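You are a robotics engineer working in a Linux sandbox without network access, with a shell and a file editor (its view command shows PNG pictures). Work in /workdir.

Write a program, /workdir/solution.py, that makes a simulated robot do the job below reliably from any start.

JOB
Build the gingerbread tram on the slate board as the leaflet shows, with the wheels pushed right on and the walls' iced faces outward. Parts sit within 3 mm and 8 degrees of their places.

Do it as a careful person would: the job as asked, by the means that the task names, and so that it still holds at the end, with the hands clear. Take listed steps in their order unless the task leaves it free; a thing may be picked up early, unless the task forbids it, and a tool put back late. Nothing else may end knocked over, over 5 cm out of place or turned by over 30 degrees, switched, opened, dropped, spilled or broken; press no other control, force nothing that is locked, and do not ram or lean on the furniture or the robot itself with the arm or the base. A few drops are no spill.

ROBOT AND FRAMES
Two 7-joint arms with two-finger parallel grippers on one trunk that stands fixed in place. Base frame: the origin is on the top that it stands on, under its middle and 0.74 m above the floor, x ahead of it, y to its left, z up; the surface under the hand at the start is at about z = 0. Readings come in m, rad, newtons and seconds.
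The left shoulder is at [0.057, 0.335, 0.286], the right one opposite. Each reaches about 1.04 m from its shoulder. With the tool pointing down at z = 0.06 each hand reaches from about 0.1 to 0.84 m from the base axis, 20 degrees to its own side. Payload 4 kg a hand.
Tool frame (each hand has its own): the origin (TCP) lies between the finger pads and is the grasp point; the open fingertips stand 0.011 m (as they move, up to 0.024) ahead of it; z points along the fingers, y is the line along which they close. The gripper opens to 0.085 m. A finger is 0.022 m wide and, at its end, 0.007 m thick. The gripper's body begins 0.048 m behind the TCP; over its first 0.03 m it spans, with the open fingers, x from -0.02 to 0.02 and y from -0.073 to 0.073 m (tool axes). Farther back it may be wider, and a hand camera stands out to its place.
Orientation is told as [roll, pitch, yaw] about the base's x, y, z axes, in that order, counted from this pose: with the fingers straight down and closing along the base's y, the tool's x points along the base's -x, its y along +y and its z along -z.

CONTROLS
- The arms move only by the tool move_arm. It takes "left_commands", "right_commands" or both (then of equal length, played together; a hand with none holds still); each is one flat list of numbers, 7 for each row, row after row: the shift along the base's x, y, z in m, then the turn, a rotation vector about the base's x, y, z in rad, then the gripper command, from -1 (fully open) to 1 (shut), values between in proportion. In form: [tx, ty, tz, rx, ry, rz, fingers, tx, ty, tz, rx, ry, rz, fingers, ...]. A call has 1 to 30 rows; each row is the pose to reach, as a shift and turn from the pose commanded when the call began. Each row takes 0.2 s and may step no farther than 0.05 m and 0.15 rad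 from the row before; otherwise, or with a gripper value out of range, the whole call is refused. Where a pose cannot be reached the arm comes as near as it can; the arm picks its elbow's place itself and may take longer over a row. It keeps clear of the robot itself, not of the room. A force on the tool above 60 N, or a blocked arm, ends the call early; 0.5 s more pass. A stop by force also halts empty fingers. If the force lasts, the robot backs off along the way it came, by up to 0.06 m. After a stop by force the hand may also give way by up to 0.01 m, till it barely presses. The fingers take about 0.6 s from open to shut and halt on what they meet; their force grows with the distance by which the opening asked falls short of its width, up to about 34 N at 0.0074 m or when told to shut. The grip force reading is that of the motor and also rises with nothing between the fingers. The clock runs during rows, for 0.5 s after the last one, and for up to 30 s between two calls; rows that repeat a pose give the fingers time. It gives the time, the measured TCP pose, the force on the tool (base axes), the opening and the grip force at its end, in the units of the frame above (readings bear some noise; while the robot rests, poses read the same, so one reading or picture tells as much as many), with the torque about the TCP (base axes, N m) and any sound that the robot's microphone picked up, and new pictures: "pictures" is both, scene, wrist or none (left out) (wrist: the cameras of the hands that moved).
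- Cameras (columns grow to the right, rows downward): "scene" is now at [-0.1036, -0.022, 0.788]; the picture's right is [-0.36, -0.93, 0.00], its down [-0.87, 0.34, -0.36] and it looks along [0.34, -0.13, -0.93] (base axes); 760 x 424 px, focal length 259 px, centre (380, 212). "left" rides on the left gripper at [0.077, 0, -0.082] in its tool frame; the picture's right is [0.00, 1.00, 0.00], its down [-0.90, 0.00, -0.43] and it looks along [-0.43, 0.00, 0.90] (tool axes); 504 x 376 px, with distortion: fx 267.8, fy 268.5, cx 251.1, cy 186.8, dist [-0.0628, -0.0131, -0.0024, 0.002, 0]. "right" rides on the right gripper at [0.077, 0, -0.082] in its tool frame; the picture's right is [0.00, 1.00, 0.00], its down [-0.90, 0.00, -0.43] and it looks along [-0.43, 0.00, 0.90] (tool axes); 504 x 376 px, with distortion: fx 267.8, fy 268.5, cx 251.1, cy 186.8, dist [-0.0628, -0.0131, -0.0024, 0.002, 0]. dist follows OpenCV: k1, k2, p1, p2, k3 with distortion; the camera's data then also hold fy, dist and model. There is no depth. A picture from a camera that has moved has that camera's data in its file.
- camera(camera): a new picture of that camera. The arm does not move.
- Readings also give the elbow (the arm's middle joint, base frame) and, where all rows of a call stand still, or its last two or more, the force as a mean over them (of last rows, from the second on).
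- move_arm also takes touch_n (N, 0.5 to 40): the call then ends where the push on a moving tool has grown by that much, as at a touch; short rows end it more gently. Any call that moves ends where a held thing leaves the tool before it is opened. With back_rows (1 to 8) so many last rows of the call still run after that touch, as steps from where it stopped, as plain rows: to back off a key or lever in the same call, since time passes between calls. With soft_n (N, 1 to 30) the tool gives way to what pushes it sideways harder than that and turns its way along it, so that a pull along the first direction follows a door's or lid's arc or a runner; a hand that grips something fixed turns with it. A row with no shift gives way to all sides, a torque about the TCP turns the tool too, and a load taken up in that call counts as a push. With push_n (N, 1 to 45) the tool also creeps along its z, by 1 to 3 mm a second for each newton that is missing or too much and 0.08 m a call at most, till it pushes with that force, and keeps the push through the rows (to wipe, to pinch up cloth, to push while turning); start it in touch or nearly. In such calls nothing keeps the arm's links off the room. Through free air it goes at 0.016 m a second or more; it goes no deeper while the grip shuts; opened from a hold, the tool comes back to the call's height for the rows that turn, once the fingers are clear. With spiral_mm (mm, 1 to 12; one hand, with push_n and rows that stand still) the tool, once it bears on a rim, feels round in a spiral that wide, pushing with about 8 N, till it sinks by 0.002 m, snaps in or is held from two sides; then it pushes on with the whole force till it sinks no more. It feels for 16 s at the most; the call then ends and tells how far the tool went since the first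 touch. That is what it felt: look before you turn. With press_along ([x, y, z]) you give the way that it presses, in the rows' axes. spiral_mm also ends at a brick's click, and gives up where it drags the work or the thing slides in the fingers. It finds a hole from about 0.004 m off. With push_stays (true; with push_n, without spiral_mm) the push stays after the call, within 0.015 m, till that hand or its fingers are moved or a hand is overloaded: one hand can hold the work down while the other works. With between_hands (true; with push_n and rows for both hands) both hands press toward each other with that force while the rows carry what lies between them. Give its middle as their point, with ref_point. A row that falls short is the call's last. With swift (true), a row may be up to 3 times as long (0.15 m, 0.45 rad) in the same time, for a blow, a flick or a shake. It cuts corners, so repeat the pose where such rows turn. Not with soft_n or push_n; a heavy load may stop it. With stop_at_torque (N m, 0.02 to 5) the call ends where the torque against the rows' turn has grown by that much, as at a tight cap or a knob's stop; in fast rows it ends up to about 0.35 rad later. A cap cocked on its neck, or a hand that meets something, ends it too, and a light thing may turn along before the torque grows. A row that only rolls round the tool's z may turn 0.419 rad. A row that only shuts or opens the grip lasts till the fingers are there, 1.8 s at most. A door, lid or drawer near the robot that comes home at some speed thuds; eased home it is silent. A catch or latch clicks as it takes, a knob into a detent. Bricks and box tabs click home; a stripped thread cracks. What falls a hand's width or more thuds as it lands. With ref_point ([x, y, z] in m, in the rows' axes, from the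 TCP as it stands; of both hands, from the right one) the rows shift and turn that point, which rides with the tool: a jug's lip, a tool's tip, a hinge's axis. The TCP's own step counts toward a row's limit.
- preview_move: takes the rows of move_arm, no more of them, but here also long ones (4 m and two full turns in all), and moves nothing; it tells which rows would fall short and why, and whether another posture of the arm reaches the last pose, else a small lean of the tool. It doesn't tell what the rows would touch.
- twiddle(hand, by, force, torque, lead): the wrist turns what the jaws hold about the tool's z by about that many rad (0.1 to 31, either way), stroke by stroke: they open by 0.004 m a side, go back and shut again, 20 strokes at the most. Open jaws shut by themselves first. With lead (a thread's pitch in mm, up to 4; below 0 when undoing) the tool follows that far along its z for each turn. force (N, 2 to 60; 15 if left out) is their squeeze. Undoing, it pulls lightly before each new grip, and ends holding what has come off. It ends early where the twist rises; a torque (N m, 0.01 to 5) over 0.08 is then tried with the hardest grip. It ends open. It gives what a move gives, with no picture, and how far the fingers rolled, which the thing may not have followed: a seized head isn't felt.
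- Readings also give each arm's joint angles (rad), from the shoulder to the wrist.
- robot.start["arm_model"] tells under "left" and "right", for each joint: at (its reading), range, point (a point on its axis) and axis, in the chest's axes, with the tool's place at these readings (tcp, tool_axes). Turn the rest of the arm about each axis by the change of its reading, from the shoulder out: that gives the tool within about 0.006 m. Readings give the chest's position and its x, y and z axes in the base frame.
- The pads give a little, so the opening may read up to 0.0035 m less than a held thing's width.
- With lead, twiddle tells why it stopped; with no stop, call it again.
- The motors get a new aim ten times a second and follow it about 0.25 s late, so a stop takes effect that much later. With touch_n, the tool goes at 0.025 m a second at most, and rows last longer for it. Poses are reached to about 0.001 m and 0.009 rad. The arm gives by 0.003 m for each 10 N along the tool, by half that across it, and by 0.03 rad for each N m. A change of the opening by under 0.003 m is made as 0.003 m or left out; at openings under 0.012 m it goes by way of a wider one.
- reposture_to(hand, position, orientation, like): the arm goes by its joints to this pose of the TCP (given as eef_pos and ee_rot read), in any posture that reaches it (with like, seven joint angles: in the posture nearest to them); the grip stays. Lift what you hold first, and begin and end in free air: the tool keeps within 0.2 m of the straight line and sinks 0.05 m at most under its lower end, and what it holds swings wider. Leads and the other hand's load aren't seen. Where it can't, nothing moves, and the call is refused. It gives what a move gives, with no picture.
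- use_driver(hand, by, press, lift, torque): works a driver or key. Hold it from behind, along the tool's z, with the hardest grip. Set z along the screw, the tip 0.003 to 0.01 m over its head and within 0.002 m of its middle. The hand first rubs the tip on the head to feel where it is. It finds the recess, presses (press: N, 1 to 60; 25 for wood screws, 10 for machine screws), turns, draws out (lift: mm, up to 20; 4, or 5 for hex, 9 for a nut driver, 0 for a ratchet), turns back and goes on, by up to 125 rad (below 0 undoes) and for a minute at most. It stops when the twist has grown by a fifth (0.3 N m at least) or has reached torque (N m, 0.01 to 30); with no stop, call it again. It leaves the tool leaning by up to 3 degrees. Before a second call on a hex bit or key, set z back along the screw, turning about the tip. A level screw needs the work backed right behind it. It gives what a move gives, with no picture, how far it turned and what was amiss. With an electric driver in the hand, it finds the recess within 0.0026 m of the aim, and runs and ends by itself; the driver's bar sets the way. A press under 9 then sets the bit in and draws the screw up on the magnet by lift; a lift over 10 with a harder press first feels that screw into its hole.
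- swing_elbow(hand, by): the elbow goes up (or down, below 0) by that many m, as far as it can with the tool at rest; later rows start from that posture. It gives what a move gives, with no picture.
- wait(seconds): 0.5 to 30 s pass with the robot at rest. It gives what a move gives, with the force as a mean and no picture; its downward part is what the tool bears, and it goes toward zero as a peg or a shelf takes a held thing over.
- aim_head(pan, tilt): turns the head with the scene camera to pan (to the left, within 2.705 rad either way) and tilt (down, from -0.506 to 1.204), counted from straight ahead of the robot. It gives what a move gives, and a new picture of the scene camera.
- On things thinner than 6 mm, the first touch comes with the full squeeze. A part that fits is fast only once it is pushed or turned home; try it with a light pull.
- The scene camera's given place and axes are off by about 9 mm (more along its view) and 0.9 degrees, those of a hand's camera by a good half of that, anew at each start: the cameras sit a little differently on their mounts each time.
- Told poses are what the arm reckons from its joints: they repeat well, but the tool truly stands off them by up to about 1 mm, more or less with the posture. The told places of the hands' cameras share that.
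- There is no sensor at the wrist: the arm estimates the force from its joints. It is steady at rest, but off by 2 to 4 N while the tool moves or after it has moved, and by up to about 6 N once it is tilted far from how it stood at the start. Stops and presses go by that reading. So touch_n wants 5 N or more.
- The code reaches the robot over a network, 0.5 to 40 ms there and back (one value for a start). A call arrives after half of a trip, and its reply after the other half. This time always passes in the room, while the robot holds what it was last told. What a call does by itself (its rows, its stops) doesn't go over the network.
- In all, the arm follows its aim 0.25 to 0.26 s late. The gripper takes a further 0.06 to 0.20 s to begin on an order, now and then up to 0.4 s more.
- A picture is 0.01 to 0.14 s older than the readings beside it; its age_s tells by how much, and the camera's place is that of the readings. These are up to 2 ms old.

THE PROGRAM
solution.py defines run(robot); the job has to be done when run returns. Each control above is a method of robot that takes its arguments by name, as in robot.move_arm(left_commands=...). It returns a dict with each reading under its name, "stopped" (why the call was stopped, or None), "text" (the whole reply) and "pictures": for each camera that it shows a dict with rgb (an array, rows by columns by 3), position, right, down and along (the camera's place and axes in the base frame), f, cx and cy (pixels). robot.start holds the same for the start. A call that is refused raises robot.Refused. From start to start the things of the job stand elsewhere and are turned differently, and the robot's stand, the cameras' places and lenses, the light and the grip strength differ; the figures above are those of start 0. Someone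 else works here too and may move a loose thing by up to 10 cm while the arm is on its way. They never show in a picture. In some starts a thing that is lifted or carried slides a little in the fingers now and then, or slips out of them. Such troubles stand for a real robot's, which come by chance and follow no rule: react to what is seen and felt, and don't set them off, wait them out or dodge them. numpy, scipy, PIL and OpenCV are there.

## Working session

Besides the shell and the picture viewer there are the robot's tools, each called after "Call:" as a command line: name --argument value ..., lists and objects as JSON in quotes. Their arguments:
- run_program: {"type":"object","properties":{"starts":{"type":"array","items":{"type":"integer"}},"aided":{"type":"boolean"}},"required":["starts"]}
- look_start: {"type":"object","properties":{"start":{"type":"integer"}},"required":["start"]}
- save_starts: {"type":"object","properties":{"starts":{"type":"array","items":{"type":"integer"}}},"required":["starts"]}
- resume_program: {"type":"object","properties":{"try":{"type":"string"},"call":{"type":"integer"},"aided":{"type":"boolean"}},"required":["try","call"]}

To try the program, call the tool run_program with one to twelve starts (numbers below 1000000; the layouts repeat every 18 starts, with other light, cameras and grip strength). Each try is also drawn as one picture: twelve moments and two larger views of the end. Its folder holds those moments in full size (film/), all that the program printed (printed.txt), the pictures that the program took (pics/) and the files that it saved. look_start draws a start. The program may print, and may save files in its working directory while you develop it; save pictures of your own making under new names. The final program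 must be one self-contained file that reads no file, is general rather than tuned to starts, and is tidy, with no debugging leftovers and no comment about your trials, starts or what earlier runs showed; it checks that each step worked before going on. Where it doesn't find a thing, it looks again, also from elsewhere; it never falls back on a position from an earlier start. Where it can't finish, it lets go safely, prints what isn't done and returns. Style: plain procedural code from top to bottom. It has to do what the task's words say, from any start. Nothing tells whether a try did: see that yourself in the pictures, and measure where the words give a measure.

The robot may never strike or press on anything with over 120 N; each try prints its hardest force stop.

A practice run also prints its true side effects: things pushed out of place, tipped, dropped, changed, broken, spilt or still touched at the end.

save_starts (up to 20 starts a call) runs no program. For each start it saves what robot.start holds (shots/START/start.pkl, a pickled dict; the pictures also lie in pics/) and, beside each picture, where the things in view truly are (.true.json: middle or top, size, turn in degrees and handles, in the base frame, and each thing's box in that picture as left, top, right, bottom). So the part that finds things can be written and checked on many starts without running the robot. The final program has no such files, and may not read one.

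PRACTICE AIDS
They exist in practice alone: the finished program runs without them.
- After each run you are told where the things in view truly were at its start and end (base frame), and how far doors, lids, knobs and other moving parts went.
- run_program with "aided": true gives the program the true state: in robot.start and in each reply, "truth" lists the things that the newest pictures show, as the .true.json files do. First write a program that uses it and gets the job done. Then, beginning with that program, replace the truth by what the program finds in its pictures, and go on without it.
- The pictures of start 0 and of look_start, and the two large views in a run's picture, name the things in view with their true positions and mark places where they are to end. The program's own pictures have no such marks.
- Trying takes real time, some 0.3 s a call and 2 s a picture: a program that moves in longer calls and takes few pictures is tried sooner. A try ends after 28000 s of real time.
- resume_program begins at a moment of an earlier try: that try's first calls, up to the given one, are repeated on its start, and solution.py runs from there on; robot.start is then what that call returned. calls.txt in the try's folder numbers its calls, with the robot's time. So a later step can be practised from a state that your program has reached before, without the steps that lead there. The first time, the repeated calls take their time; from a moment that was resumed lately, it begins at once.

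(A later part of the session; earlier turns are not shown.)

```bash
cd /workdir && ls && wc -l src/*.py dev/*.py && cat dev/build.sh
```

```text
__pycache__
dev
pics
runs
shots
solution.py
src
start0
tmp
   278 src/a_geom.py
   102 src/b_parts.py
   154 src/c_see.py
   168 src/d_move.py
   298 src/e_world.py
   482 src/f_build.py
    13 dev/aided_survey.py
    39 dev/base.py
     7 dev/crop.py
    92 dev/dims.py
    73 dev/dv.py
    12 dev/dv2.py
    39 dev/hooks.py
    16 dev/mont.py
    22 dev/off.py
    50 dev/parts_param.py
    25 dev/x1.py
    17 dev/x2.py
    35 dev/x3.py
    17 dev/x4.py
    19 dev/x5.py
    28 dev/x6.py
  1986 total
#!/bin/bash
# dev/build.sh [extra files] : concatenates src + dev hooks into solution.py
cd /workdir; cat src/[a-z]_*.py dev/hooks.py "$@" > solution.py; python -m py_compile solution.py && wc -l solution.py
```

```bash
cd /workdir && cat src/a_geom.py src/b_parts.py
```

```text
import itertools

import cv2
import numpy as np
from scipy.optimize import least_squares
from scipy.spatial.transform import Rotation

MM = 0.001


# ---------------------------------------------------------------- frames

def frame(x=0.0, y=0.0, z=0.0, yaw=0.0, pitch=0.0, roll=0.0):
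    pose = np.eye(4)
    pose[:3, :3] = Rotation.from_euler('xyz', [roll, pitch, yaw]).as_matrix()
    pose[:3, 3] = x, y, z
    return pose


def nudge(six):
    """The frame of a shift (three numbers) and a rotation vector (three more)."""
    pose = np.eye(4)
    pose[:3, :3] = cv2.Rodrigues(np.array(six[3:], float))[0]
    pose[:3, 3] = six[:3]
    return pose


def as_six(pose):
    return np.r_[pose[:3, 3], Rotation.from_matrix(pose[:3, :3]).as_rotvec()]


def inv(pose):
    return np.linalg.inv(pose)


def place(pose, points):
    return np.asarray(points) @ pose[:3, :3].T + pose[:3, 3]


def yaw_of(pose):
    return np.arctan2(pose[1, 0], pose[0, 0])


def wrap(angle, period=2 * np.pi):
    return (angle + period / 2) % period - period / 2


def norm(vectors):
    return np.linalg.norm(vectors, axis=-1)


# ---------------------------------------------------------------- solid models

COLOURS = {
    'table': (180, 180, 180), 'ginger': (162, 97, 52), 'wood': (183, 145, 97), 'red': (185, 50, 45),
    'chocolate': (80, 52, 38), 'icing': (225, 223, 216), 'slate': (64, 66, 70), 'yellow': (235, 175, 48),
    'blue': (118, 138, 168), 'hollow': (60, 48, 40), 'finger': (60, 60, 60)}
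PAINTS = list(COLOURS)
PALETTE = np.array(list(COLOURS.values()), float)
PLANE_AXES = {'x': [1, 2, 0], 'y': [0, 2, 1], 'z': [0, 1, 2]}


def rectangle(length, width, u=0.0, v=0.0, radius=0.0):
    if not radius:
        return [(u + a * length / 2, v + b * width / 2) for a, b in ((1, 1), (-1, 1), (-1, -1), (1, -1))]
    return [(cu + radius * np.cos(t), cv + radius * np.sin(t))
            for k, (cu, cv) in enumerate(rectangle(length - 2 * radius, width - 2 * radius, u, v))
            for t in np.linspace(k, k + 1, 5) * np.pi / 2]


def circle(diameter, u=0.0, v=0.0, sides=24):
    turns = np.arange(sides) * 2 * np.pi / sides
    return np.c_[u + diameter / 2 * np.cos(turns), v + diameter / 2 * np.sin(turns)]


def mirrored(half):
    return list(half) + [(-u, v) for u, v in reversed(half)]


def prism(paint, outline, axis, low, high, blunt=0.0):
    """An outline (mm) in the plane of the two other axes, drawn out along one axis; blunt is the edges' radius."""
    start = np.array(outline, float) * MM
    if np.sum(start[:, 0] * np.roll(start[:, 1], -1) - start[:, 1] * np.roll(start[:, 0], -1)) < 0:
        start = start[::-1]
    side = np.roll(start, -1, 0) - start
    low, high = sorted((low * MM, high * MM))
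    return {'paint': PAINTS.index(paint), 'axes': PLANE_AXES[axis], 'start': start, 'side': side, 'blunt': blunt * MM,
            'out': np.c_[side[:, 1], -side[:, 0]] / norm(side)[:, None],
            'low': np.r_[start.min(0), low], 'high': np.r_[start.max(0), high]}


def model(*prisms, spacing=1.3 * MM):
    """A solid, with points along its edges: place, direction and the normals of the two faces that meet there."""
    edges, blunt = [], []
    for p in prisms:
        low, high = p['low'][2], p['high'][2]
        back = np.argsort(p['axes'])
        for k, (start, side, out) in enumerate(zip(p['start'], p['side'], p['out'])):
            lines = [([*start, low], [*side, 0], [0, 0, -1]), ([*start, high], [*side, 0], [0, 0, 1]),
                     ([*start, low], [0, 0, high - low], [*p['out'][k - 1], 0])]
            for begin, span, second in lines[:3 if high - low > 2 * MM else 2]:
                count = max(1, int(norm(span) / spacing))
                edges += [np.array([np.add(begin, np.multiply(span, (i + 0.5) / count)), span / norm(span),
                                    [*out, 0], second])[:, back] for i in range(count)]
                blunt += [p['blunt']] * count
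    edges = np.array(edges)
    return {'prisms': prisms, 'edges': edges, 'blunt': np.array(blunt),
            'low': edges[:, 0].min(0), 'high': edges[:, 0].max(0)}


def seen_points(solid, chosen, eye):
    """Where the chosen edge points appear to be from the eye, as the edges are rounded."""
    point, along, first, second = solid['edges'][chosen].transpose(1, 0, 2)
    rim = np.sum(first * (eye - point), 1) * np.sum(second * (eye - point), 1) < 0
    outward = np.where(rim[:, None], np.cross(along, eye - point), first + second)
    outward *= (np.sign(np.sum(outward * (first + second), 1)) / norm(outward))[:, None]
    corner = (first + second) / (1 + np.sum(first * second, 1, keepdims=True))
    return point + solid['blunt'][chosen, None] * (outward - corner)


def crosses_box(eye, rays, low, high):
    a, b = (low - eye) / rays, (high - eye) / rays
    return np.maximum(np.minimum(a, b).max(1), 0) <= np.maximum(a, b).min(1) + 1e-6


def hit_prism(p, eye, rays):
    """Depth and face normal where rays meet a prism, all in the prism's own axes."""
    depth, normal = np.full(len(rays), np.inf), np.zeros((len(rays), 3))
    front = np.sum((eye[:2] - p['start']) * p['out'], 1) > 0
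    if front.any():
        start, side, out = p['start'][front], p['side'][front], p['out'][front]
        t = np.sum((start - eye[:2]) * out, 1) / np.minimum(rays[:, :2] @ out.T, -1e-9)
        along = (np.sum((eye[:2] - start) * side, 1) + t * (rays[:, :2] @ side.T)) / np.sum(side ** 2, 1)
        height = eye[2] + t * rays[:, 2:]
        t[(along < 0) | (along > 1) | (height < p['low'][2]) | (height > p['high'][2])] = np.inf
        depth, normal[:, :2] = t.min(1), out[t.argmin(1)]
    cap = np.clip(eye[2], p['low'][2], p['high'][2])
    t = (cap - eye[2]) / rays[:, 2]
    u, v = (eye[k] + t[:, None] * rays[:, k:k + 1] - p['start'][:, k] for k in (0, 1))
    crossed = ((v < 0) != (v < p['side'][:, 1])) & ((v * p['side'][:, 0] > u * p['side'][:, 1]) == (p['side'][:, 1] > 0))
    inside = (crossed.sum(1) % 2 == 1) & (t > 0)
    depth[inside], normal[inside] = t[inside], (0, 0, np.sign(eye[2] - cap))
    return depth, normal


def cast(bodies, eye, rays):
    """Depth, paint and shade of what rays meet first among the bodies, each a (model, pose)."""
    depth, paint, shade = np.full(len(rays), np.inf), np.zeros(len(rays), int), np.ones(len(rays))
    for solid, pose in bodies:
        own_eye, own_rays = place(inv(pose), eye), rays @ pose[:3, :3] + 1e-12
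        near = np.flatnonzero(crosses_box(own_eye, own_rays, solid['low'], solid['high']))
        for p in solid['prisms'] if len(near) else ():
            axes = p['axes']
            some = near[crosses_box(own_eye[axes], own_rays[near][:, axes], p['low'], p['high'])]
            if len(some):
                t, normal = hit_prism(p, own_eye[axes], own_rays[some][:, axes])
                first = t < depth[some]
                some = some[first]
                depth[some], paint[some] = t[first], p['paint']
                shade[some] = 0.65 + 0.35 * (normal[first] @ pose[2, axes]).clip(0, 1)
    return depth, paint, shade


# ---------------------------------------------------------------- pictures

def project(view, points, camera=None):
    local = place(inv(view['camera'] if camera is None else camera), points)
    x, y = (local[..., k] / np.maximum(local[..., 2], 0.005) for k in (0, 1))
    k1, k2, p1, p2 = view['dist'][:4]
    r2 = np.minimum(x * x + y * y, 2.0)
    radial = 1 + k1 * r2 + k2 * r2 * r2
    x, y = x * radial + 2 * p1 * x * y + p2 * (r2 + 2 * x * x), y * radial + p1 * (r2 + 2 * y * y) + 2 * p2 * x * y
    lens = view['lens']
    return np.stack([x * lens[0, 0] + lens[0, 2], y * lens[1, 1] + lens[1, 2]], -1)


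def rays_through(view, pixels):
    flat = cv2.undistortPoints(np.array(pixels, float).reshape(-1, 1, 2), view['lens'], view['dist'])[:, 0]
    return np.c_[flat, np.ones(len(flat))] @ view['camera'][:3, :3].T


def within(view, pixels, margin=0):
    rows, columns = view['rgb'].shape[:2]
    return np.all((pixels >= margin) & (pixels <= (columns - 1 - margin, rows - 1 - margin)), -1)


def sample(image, pixels):
    pixels = pixels.astype(np.float32)
    return cv2.remap(image, pixels[..., 0], pixels[..., 1], cv2.INTER_CUBIC, borderMode=cv2.BORDER_REPLICATE)


def tones(rgb):
    """Brightness and two hue figures, scaled so that one is a usual stray within a paint."""
    r, g, b = np.moveaxis(np.log(np.maximum(rgb, 0) + 14), -1, 0)
    return np.stack([(r + g + b) / 3 / 0.45, (r - g) / 0.13, (g - b) / 0.2], -1)


def white_balanced(rgb):
    """The picture scaled so that the bright, nearly grey table top has its nominal colour."""
    rgb = rgb.astype(np.float32)
    some = rgb[::4, ::4].reshape(-1, 3) + 1
    grey = some[(some.max(1) < 1.45 * some.min(1)) & (some[:, 1] < 1.07 * some[:, 0])]
    grey = grey[grey.sum(1) >= 0.6 * np.percentile(grey.sum(1), 95)] if len(grey) else some
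    unclipped = grey[grey.max(1) < 250]
    hue = np.median((unclipped / unclipped.mean(1, keepdims=True)) if len(unclipped) else np.ones((1, 3)), 0)
    return (rgb * PALETTE[0] / (hue * np.median(grey))).astype(np.float32)


def match_edges(view, solid, pose, others, reach):
    """Finds the solid's visible edges in the picture, within reach (px) of where the pose puts them."""
    eye = view['camera'][:3, 3]
    edges = solid['edges']
    sight = place(inv(pose), eye) - edges[:, 0]
    facing = np.einsum('nkj,nj->nk', edges[:, 2:], sight) > 0
    rim = facing[:, 0] != facing[:, 1]
    crease = facing.all(1) & (np.abs((edges[:, 2] - edges[:, 3]) @ pose[2, :3]) > 0.7)
    points = place(pose, edges[:, 0])
    pixels = project(view, points)
    step = project(view, points + MM * edges[:, 1] @ pose[:3, :3].T) - pixels
    density = np.minimum(norm(step) * 1.3 / 2.5, 1) * (rim | crease) * within(view, pixels, 4)
    keep = np.flatnonzero(np.diff(np.floor(np.cumsum(np.r_[0, density]))) > 0)
    found = {'chosen': keep[:0], 'points': np.zeros((0, 3)), 'normal': np.zeros((0, 2)), 'offset': np.zeros(0),
             'weight': np.zeros(0), 'expected': 0}
    if not len(keep):
        return found
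    points, pixels = points[keep], pixels[keep]
    normal = step[keep, ::-1] * (1, -1) / norm(step[keep])[:, None]
    beside = [rays_through(view, pixels + k * normal) for k in (-2.4, -0.6, 0.6, 2.4)]
    depth, paint, shade = (a.reshape(5, -1) for a in cast([(solid, pose), *others], eye, np.vstack([points - eye, *beside])))
    colour = PALETTE[paint] * shade[..., None]
    usable = (((1 - depth[0]) * norm(points - eye) < 0.6 * MM) & (paint[1:] < PAINTS.index('finger')).all(0)
              & (paint[1] == paint[2]) & (paint[3] == paint[4]) & (norm(colour[3] - colour[2]) > 35)
              & (crease[keep] | (paint[2] != paint[3])))
    if not usable.any():
        return found
    same_paint = (paint[2] == paint[3])[usable]
    keep, normal, before, after = keep[usable], normal[usable], colour[2, usable], colour[3, usable]
    points = seen_points(solid, keep, place(inv(pose), eye))
    pixels = project(view, place(pose, points))

    shifts = np.arange(-reach - 2.5, reach + 2.6, 0.5)
    line = pixels[:, None] + shifts[:, None] * normal[:, None]
    profile = sum(sample(view['rgb'], line + k * normal[:, None, ::-1] * (1, -1)) for k in (-1, 0, 1)) / 3
    change = (profile[:, 3:-1] - profile[:, 1:-3] + profile[:, 4:] - profile[:, :-4]) / 3
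    slope = np.einsum('nsc,nc->ns', change, (after - before) / norm(after - before)[:, None])
    seen = tones(profile)
    unlike = [np.sum((seen[:, part] - tones(side)[:, None]) ** 2, -1)
              for part, side in ((slice(1, -9), before), (slice(9, -1), after))]
    middle, left, right = slope[:, 3:-3], slope[:, 2:-4], slope[:, 4:-2]
    peak = (middle >= left) & (middle > right) & (middle > 4)
    score = peak * np.sqrt(np.abs(middle)) * np.exp(-0.5 * (shifts[5:-5] / (reach + 1)) ** 2)
    likeness = 1 / (1 + unlike[0] / 5) / (1 + unlike[1] / 5)
    best = np.arange(len(score)), (score * likeness).argmax(1)
    good = peak[best] & (likeness[best] > 0.06)
    exact = shifts[5:-5][best[1]] + 0.25 * (left - right)[best] / np.minimum((left + right - 2 * middle)[best], -1e-6)
    weight = np.minimum(middle[best] / 18, 1) * np.minimum(likeness[best] / 0.25, 1) * np.where(same_paint, 0.5, 1)
    return {'chosen': keep[good], 'points': points[good], 'normal': normal[good], 'weight': weight[good],
            'offset': (np.sum(pixels * normal, 1) + exact)[good], 'expected': len(keep)}


def misfit(view, found, pose, camera=None):
    """How far (px) the pose puts each matched edge point off its edge in the picture."""
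    return np.sum(project(view, place(pose, found['points']), camera) * found['normal'], 1) - found['offset']


def solve(errors, weight, start, spread, tolerance):
    """Robust least squares on errors(x) in px, with x drawn toward zero by its spread. Gives x and its covariance."""
    x = start.copy()
    for _ in range(2):
        now = errors(x)
        slopes = np.array([(errors(x + 1e-6 * e) - now) / 1e-6 for e in np.eye(len(x))]).T * spread
        step = np.zeros(len(x))
        for k in range(8):
            trust = (weight / 0.6 / (1 + ((now + slopes @ step) / (tolerance * (1 + 2 * 0.6 ** k))) ** 2)) ** 2
            normal = slopes.T @ (slopes * trust[:, None]) + np.eye(len(x))
            step = -np.linalg.solve(normal, slopes.T @ (trust * now) + x / spread)
        x = x + step * spread
    return x, np.linalg.inv(normal) * np.outer(spread, spread)


# ---------------------------------------------------------------- the kit (mm)

def band(width, low, high, u=0.0):
    return rectangle(width, high - low, u, (low + high) / 2)


def at(x=0.0, y=0.0, z=0.0, yaw=0.0, pitch=0.0, roll=0.0):
    """A frame given in mm and degrees."""
    return frame(x * MM, y * MM, z * MM, *np.radians([yaw, pitch, roll]))


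BOTH = (1, -1)
BOARD = model(
    prism('slate', rectangle(230.2, 130.1), 'z', 0, 14.7, 3),
    prism('ginger', rectangle(110, 28.2), 'z', 13, 46, 0.8),
    *[prism('icing', rectangle(216.6, 3.4, 0, s * 20), 'z', 14.7, 15) for s in BOTH],
    *[prism('icing', circle(6, s * 32, 31.4), 'y', -28.7, 28.7, 0.6) for s in BOTH],
    *[prism('icing', circle(6, s * 32), 'z', 46, 58.5, 0.6) for s in BOTH])
WHEEL = model(
    prism('chocolate', circle(28), 'y', -5.3, 5.3, 1),
    *[prism('icing', circle(21), 'y', s * 5.3, s * 5.6) for s in BOTH],
    *[prism('chocolate', circle(16.3), 'y', s * 5.3, s * 5.62) for s in BOTH])
FLOOR = model(
    prism('ginger', rectangle(176, 54, radius=8), 'z', 0, 10),
    prism('red', rectangle(40, 24, radius=3), 'z', 10, 24, 3),
    *[prism('hollow', circle(6.5, s * 32), 'z', 10, 10.02) for s in BOTH],
    *[prism('hollow', rectangle(6.4, 24.5, s * 70), 'z', 10, 10.02) for s in BOTH])
END_WALL = model(
    prism('ginger', mirrored([(12, -14), (12, 0), (37, 0), (37, 60), (26.5, 60), (26.5, 29.5), (19.5, 29.5),
                              (19.5, 60), (12, 60), (12, 76)]), 'y', -3, 3, 0.3),
    prism('icing', band(35.3, 29.6, 57.3), 'y', 3, 3.05),
    prism('blue', band(28.2, 33.2, 53.6), 'y', 3, 3.07),
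    prism('yellow', band(35.3, 2.5, 29.6), 'y', 3, 3.05))
SIDE_WALL = model(
    prism('ginger', mirrored([(66.5, 0), (66.5, 30.5), (73.5, 30.5), (73.5, 0), (84, 0), (84, 60)]), 'y', -3, 3, 0.3),
    prism('icing', band(129, 29.5, 57.3), 'y', 3, 3.05),
    *[prism('blue', band(16, 33.4, 53.4, k * 20.65), 'y', 3, 3.07) for k in np.arange(6) - 2.5],
    prism('yellow', band(129, 2.5, 29.5), 'y', 3, 3.05))
ROOF = model(
    prism('ginger', rectangle(176, 56, radius=8), 'z', 0, 6),
    prism('icing', rectangle(96.3, 30.3, radius=8), 'z', 6, 20),
    prism('hollow', rectangle(16.5, 6.5), 'z', 20, 20.02),
    *[prism('icing', rectangle(116, 7, 0, s * 21.5), 'z', 6, 6.3) for s in BOTH],
    *[prism('hollow', rectangle(7.2, 25, s * 70), 'z', 6, 6.02) for s in BOTH])
FIGURE_TWO = [(-8.6, 11), (-8.1, 13), (-6.5, 14.2), (-4.7, 14.6), (-2.6, 14.1), (-1.2, 12.8), (-0.8, 11.1), (-1.4, 9.2),
              (-5.4, 5.1), (-0.7, 5.1), (-0.7, 3.2), (-8.8, 3.2), (-7.9, 5.8), (-3.4, 10), (-3.2, 11.8), (-4.7, 12.7),
              (-6, 12.1), (-6.3, 10.8)]
ROUTE_NUMBER = [('icing', FIGURE_TWO, 7.55), ('icing', circle(7.2, 4.2, 11.2, 14), 7.55), ('icing', circle(7.7, 4.2, 6.35, 14), 7.55),
                ('red', circle(2.85, 4.2, 11.4, 8), 7.57), ('red', circle(3.35, 4.2, 6.3, 8), 7.57)]
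SIGN = model(
    prism('red', rectangle(34, 15, radius=2.3), 'z', 0, 18, 0.2),
    prism('hollow', rectangle(24.6, 6.6), 'z', -0.02, 0),
    *[prism(paint, np.multiply(outline, (-s, 1)), 'y', s * 7.5, s * top) for s in BOTH for paint, outline, top in ROUTE_NUMBER])
PANTOGRAPH = model(
    prism('chocolate', mirrored([(8, -13), (8, 0), (10.5, 0), (25, 19), (9, 38)]), 'y', -2.9, 2.9),
    *[prism('icing', [(14.8, 19), (0, 31.4), (-14.8, 19), (0, 6.6)], 'y', s * 2.9, s * 3.1) for s in BOTH])
LEAFLET = model(prism('table', [(0, 0), (153, 265), (193, 0)], 'y', -210, 210), spacing=0.05)
LEAFLET_PRINT = model(
    prism('slate', band(121, 11, 79, -101), 'x', -0.2, 0),
    prism('icing', band(48, 32, 59, -101), 'x', -0.4, 0),
    *[prism('ginger', band(21, 30, 61, s * 35 - 101), 'x', -0.3, 0) for s in BOTH],
    prism('slate', [(147, 39), (81, 13), (55, 36), (120, 62)], 'x', -0.2, 0),
    prism('slate', [(195, 221), (132, 194), (106, 216), (169, 241)], 'x', -0.2, 0))


def holder(length, width, height):
    return model(prism('wood', rectangle(length, width), 'z', 0, height))


# Things that stand on the table, each with the parts that it holds at first.
STANDING = {
    'board': (BOARD, {}), 'floor': (FLOOR, {}), 'roof': (ROOF, {}),
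    'side wall holder': (holder(190, 84, 20), {'side wall 1': (SIDE_WALL, at(0, 26, 6)),
                                               'side wall 2': (SIDE_WALL, at(0, -26, 6))}),
    'end wall holder': (holder(200, 44, 22), {'end wall 1': (END_WALL, at(60, 0, 22)),
                                              'end wall 2': (END_WALL, at(-60, 0, 22))}),
    'wheel holder': (holder(130, 84, 12), {f'wheel {k + 1}': (WHEEL, at(x, y, 19.5))
                                           for k, (x, y) in enumerate(rectangle(70, 50))}),
    'pantograph holder': (holder(56, 44, 20), {'pantograph': (PANTOGRAPH, at(0, 0, 20))}),
    'sign 1': (SIGN, {}), 'sign 2': (SIGN, {}), 'leaflet': (LEAFLET, {'print': (LEAFLET_PRINT, at(pitch=30))})}

# The head's post and the two arms' feet, with the room that the robot leaves around them.
ROBOT_POSTS = model(prism('finger', circle(90), 'z', 0, 700),
                    *[prism('finger', circle(140, 60, s * 330), 'z', 0, 700) for s in BOTH], spacing=1)
WRIST = model(prism('finger', circle(104), 'z', -320, -70), prism('finger', rectangle(70, 56, 72), 'z', -118, -60), spacing=1)
DOWN = np.diag([-1.0, 1.0, -1.0, 1.0])


def fingertip_lead(width):
    """How far the fingertips stand ahead of the TCP at this opening."""
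    return 0.024 - 0.013 * (min(max(width, 0), 0.085) / 0.085) ** 2.3


def gripper(width):
    """The fingers and their links in the tool frame, for what they hide from the hand's camera."""
    gap, tip = width / 2 / MM, fingertip_lead(width) / MM
    pad = [(gap - 0.6, tip + 0.8), (gap + 7.2, tip + 0.8), (gap + 14.5, tip - 8), (gap + 15, tip - 39), (gap - 0.6, tip - 39)]
    links = [(gap - 0.6, tip - 36), (gap + 18, tip - 30), (gap + 36, tip - 37), (78, -70), (0, -70), (0, -50)]
    return model(*[prism('finger', [(s * y, z) for y, z in outline], 'x', -half, half)
                   for s in BOTH for outline, half in ((pad, 11.8), (links, 16))], spacing=1)
```

```bash
cd /workdir && cat src/c_see.py
```

```text
# ---------------------------------------------------------------- finding things in a picture

INDEPENDENT_POINTS = 100


def make_view(picture, mount):
    u, _, v = np.linalg.svd(np.c_[picture['right'], picture['down'], picture['along']])
    told = np.eye(4)
    told[:3, :3], told[:3, 3] = u @ v, picture['position']
    lens = np.array([[picture['f'], 0, picture['cx']], [0, picture.get('fy', picture['f']), picture['cy']], [0, 0, 1]])
    return {'rgb': white_balanced(picture['rgb']), 'told': told, 'camera': told @ mount, 'lens': lens,
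            'dist': np.array(picture.get('dist', np.zeros(5)), float), 'hidden': []}


def paint_shares(view):
    """For each pixel, how likely it shows each paint."""
    if 'shares' not in view:
        seen = tones(view['rgb'])
        odds = np.stack([np.exp(-0.35 * np.sum((seen - tone) ** 2, -1)) + 1e-9
                         for tone in tones(PALETTE[:PAINTS.index('hollow')] * 0.85).astype(np.float32)], -1)
        odds[..., 0] += odds[..., PAINTS.index('icing')]
        odds[..., PAINTS.index('icing')] = 0
        view['shares'] = odds / (odds.sum(-1, keepdims=True) + 0.003)
    return view['shares']


def level_grid(centre, half, step):
    ticks = np.arange(-half, half + 1) * step
    return np.stack([*np.meshgrid(centre[0] + ticks, centre[1] + ticks), np.full((len(ticks),) * 2, centre[2])], -1)


def moved(bodies, pose):
    return [(solid, pose @ own) for solid, own in bodies]


def corners(bodies):
    return np.vstack([place(pose, np.stack(np.meshgrid(*zip(solid['low'], solid['high'])), -1).reshape(-1, 3))
                      for solid, pose in bodies])


def search(view, bodies, centre, radius, yaws):
    """Slides and turns a coloured drawing of the bodies over the table around centre. Gives (score, pose) by rank."""
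    bodies = [(solid, own) for solid, own in bodies if any(p['paint'] for p in solid['prisms'])]
    eye, box = view['camera'][:3, 3], corners(bodies)
    height = np.ptp(box[:, 2])
    middle = np.array([centre[0], centre[1], box[:, 2].max() - height / 2])
    size = norm(box[:, :2]).max() + height / 2 * min(norm(middle[:2] - eye[:2]) / (eye[2] - middle[2]), 2)
    step = max(size / 26, 1.5 * MM)
    half, slack = int(size / step) + 4, int(radius / step) + 1
    window = level_grid(middle, half + slack, step)
    pixels = project(view, window)
    known_depth, known_paint, _ = (a.reshape(window.shape[:2]) for a in cast(view['hidden'], eye, window.reshape(-1, 3) - eye))
    blind = ~within(view, pixels) | (known_depth < 1) | (known_paint == bodies[0][0]['prisms'][0]['paint'])
    shares = paint_shares(view)[tuple(np.where(blind[..., None], 0, pixels + 0.5).astype(int).T[::-1])].transpose(1, 0, 2)
    shares[blind] = 0.35
    rays = level_grid(middle, half, step).reshape(-1, 3) - eye
    results = []
    for yaw in yaws:
        depth, paint, _ = (a.reshape(2 * half + 1, -1) for a in cast(moved(bodies, frame(*middle[:2], 0, yaw)), eye, rays))
        inside = np.isfinite(depth)
        paint[paint == PAINTS.index('icing')] = 0
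        masks = {k: (inside & (paint == k)).astype(np.float32) for k in set(paint[inside]) if k < PAINTS.index('hollow')}
        main = max(masks, key=lambda k: masks[k].sum() * (k > 0))
        if shares[..., main][~blind].sum() < 0.15 * masks[main].sum():
            return []
        around = cv2.dilate(inside.astype(np.float32), np.ones((7, 7))) - inside
        terms = [(shares[..., k], mask) for k, mask in masks.items()]
        terms.append((np.where(blind, 0.35, 0.5 + 0.5 * shares[..., 0] - 0.5 * shares[..., main]), around))
        score = np.exp(sum(np.log(0.05 + cv2.matchTemplate(np.ascontiguousarray(share, np.float32), mask / mask.sum(), cv2.TM_CCORR))
                           * mask.sum() ** 0.3 for share, mask in terms) / sum(mask.sum() ** 0.3 for _, mask in terms))
        peaks = np.argwhere(score == cv2.dilate(score, np.ones((9, 9))))
        for row, column in sorted(peaks, key=lambda p: -score[tuple(p)])[:3]:
            results.append((score[row, column], frame(*window[row + half, column + half, :2], 0, yaw)))
    return sorted(results, key=lambda result: -result[0])


def search_table(view, bodies, yaws):
    """The same over the whole table; one result for each spot."""
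    results = [result for x in np.arange(0.08, 0.6, 0.16) for y in np.arange(-0.48, 0.5, 0.16)
               for result in search(view, bodies, (x, y), 0.085, yaws)]
    spots = []
    for score, pose in sorted(results, key=lambda result: -result[0]):
        if len(spots) < 3 and all(norm(pose[:2, 3] - known[:2, 3]) > 0.04 for _, known in spots):
            spots.append((score, pose))
    return spots


def unexplained(view, solid, known):
    """At half size, where the picture shows one of the solid's colours and the known bodies don't account for it."""
    shares = paint_shares(view)[::2, ::2]
    pixels = 2 * np.stack(np.meshgrid(*map(np.arange, shares.shape[1::-1])), -1)
    paint = cast(known + view['hidden'], view['camera'][:3, 3], rays_through(view, pixels))[1].reshape(shares.shape[:2])
    masked = paint >= PAINTS.index('hollow')
    own = {p['paint'] for p in solid['prisms']} - {PAINTS.index('icing'), PAINTS.index('hollow')}
    return sum(shares[..., k] * (1 - cv2.dilate(np.uint8(masked | (paint == k)), np.ones((5, 5)))) for k in own).astype(np.float32)


def strays(views, solid, centre, known):
    """The likeliest points around centre where both pictures show something of the solid's colours that isn't known."""
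    maps, step = [unexplained(view, solid, known) for view in views], 2.5 * MM
    size = norm(solid['high'] - solid['low'])
    grids = np.array([level_grid((*centre[:2], z), 100, step) for z in np.arange(0.003, 0.17, 0.006)])
    agreement = []
    for grid in grids:
        first, second = (sample(image, project(view, grid) / 2) * within(view, project(view, grid)) for view, image in zip(views, maps))
        agreement.append(cv2.GaussianBlur(np.float32(2 * np.minimum(first, second) - np.maximum(first, second) / 2), None, size / 5 / step))
    agreement = np.array(agreement) / (1 + (norm(grids[..., :2] - centre[:2]) / 0.2) ** 2)
    points = []
    while len(points) < 2 and agreement.max() > 0.03:
        points.append(grids[np.unravel_index(agreement.argmax(), agreement.shape)])
        NOTE('stray', points[-1] / MM, float(agreement.max()))
        agreement[norm(grids[..., :2] - points[-1][:2]) < size] = 0
    return points


def refine(views, bodies, guess, spread, others=(), reaches=(6, 3, 2)):
    """Fits the pose of a rigid group of bodies to the edges in the views.

    spread says how far the pose may be from the guess: three shifts and three turns, in its own axes.
    Gives the pose, the share of the expected edge points that agree with it, and their number."""
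    x, spread = np.zeros(6), np.array(spread, float)
    for reach in reaches:
        posed = moved(bodies, guess @ nudge(x))
        matches = [(view, own, match_edges(view, *posed[k], [*posed[:k], *posed[k + 1:], *others, *view['hidden']], reach))
                   for view in views for k, (_, own) in enumerate(bodies)]

        def errors(six):
            pose = guess @ nudge(six)
            return np.concatenate([misfit(view, found, pose @ own) for view, own, found in matches])

        weight = np.concatenate([found['weight'] for _, _, found in matches])
        weight = weight / max(len(weight) / INDEPENDENT_POINTS, 1) ** 0.5
        x, covariance = solve(errors, weight, x, spread, max(reach / 3, 0.6))
    agreeing = int(np.sum(np.abs(errors(x)) < 1.0))
    expected = sum(found['expected'] for _, _, found in matches)
    return {'pose': guess @ nudge(x), 'share': agreeing / max(expected, 1), 'count': agreeing,
            'doubt': np.sqrt(np.diag(covariance))}


def favour(views, bodies, instead, others):
    """The share of the telling pixels whose colour speaks for the bodies rather than for what may be there instead."""
    votes = []
    for view in views:
        outline = project(view, corners(bodies))
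        pixels = np.stack(np.meshgrid(*np.linspace(outline.min(0), outline.max(0), 50).T), -1).reshape(-1, 2)
        pixels = pixels[within(view, pixels)]
        if len(pixels):
            rays, seen = rays_through(view, pixels), tones(sample(view['rgb'], pixels[None])[0])
            drawings = [cast([*some, *others, *view['hidden']], view['camera'][:3, 3], rays) for some in (bodies, instead)]
            first, second = (tones(PALETTE[paint] * shade[:, None]) for _, paint, shade in drawings)
            votes += list((norm(seen - first) < norm(seen - second))[norm(first - second) > 1.5])
    return np.mean(votes) if len(votes) > 20 else 0.5
```

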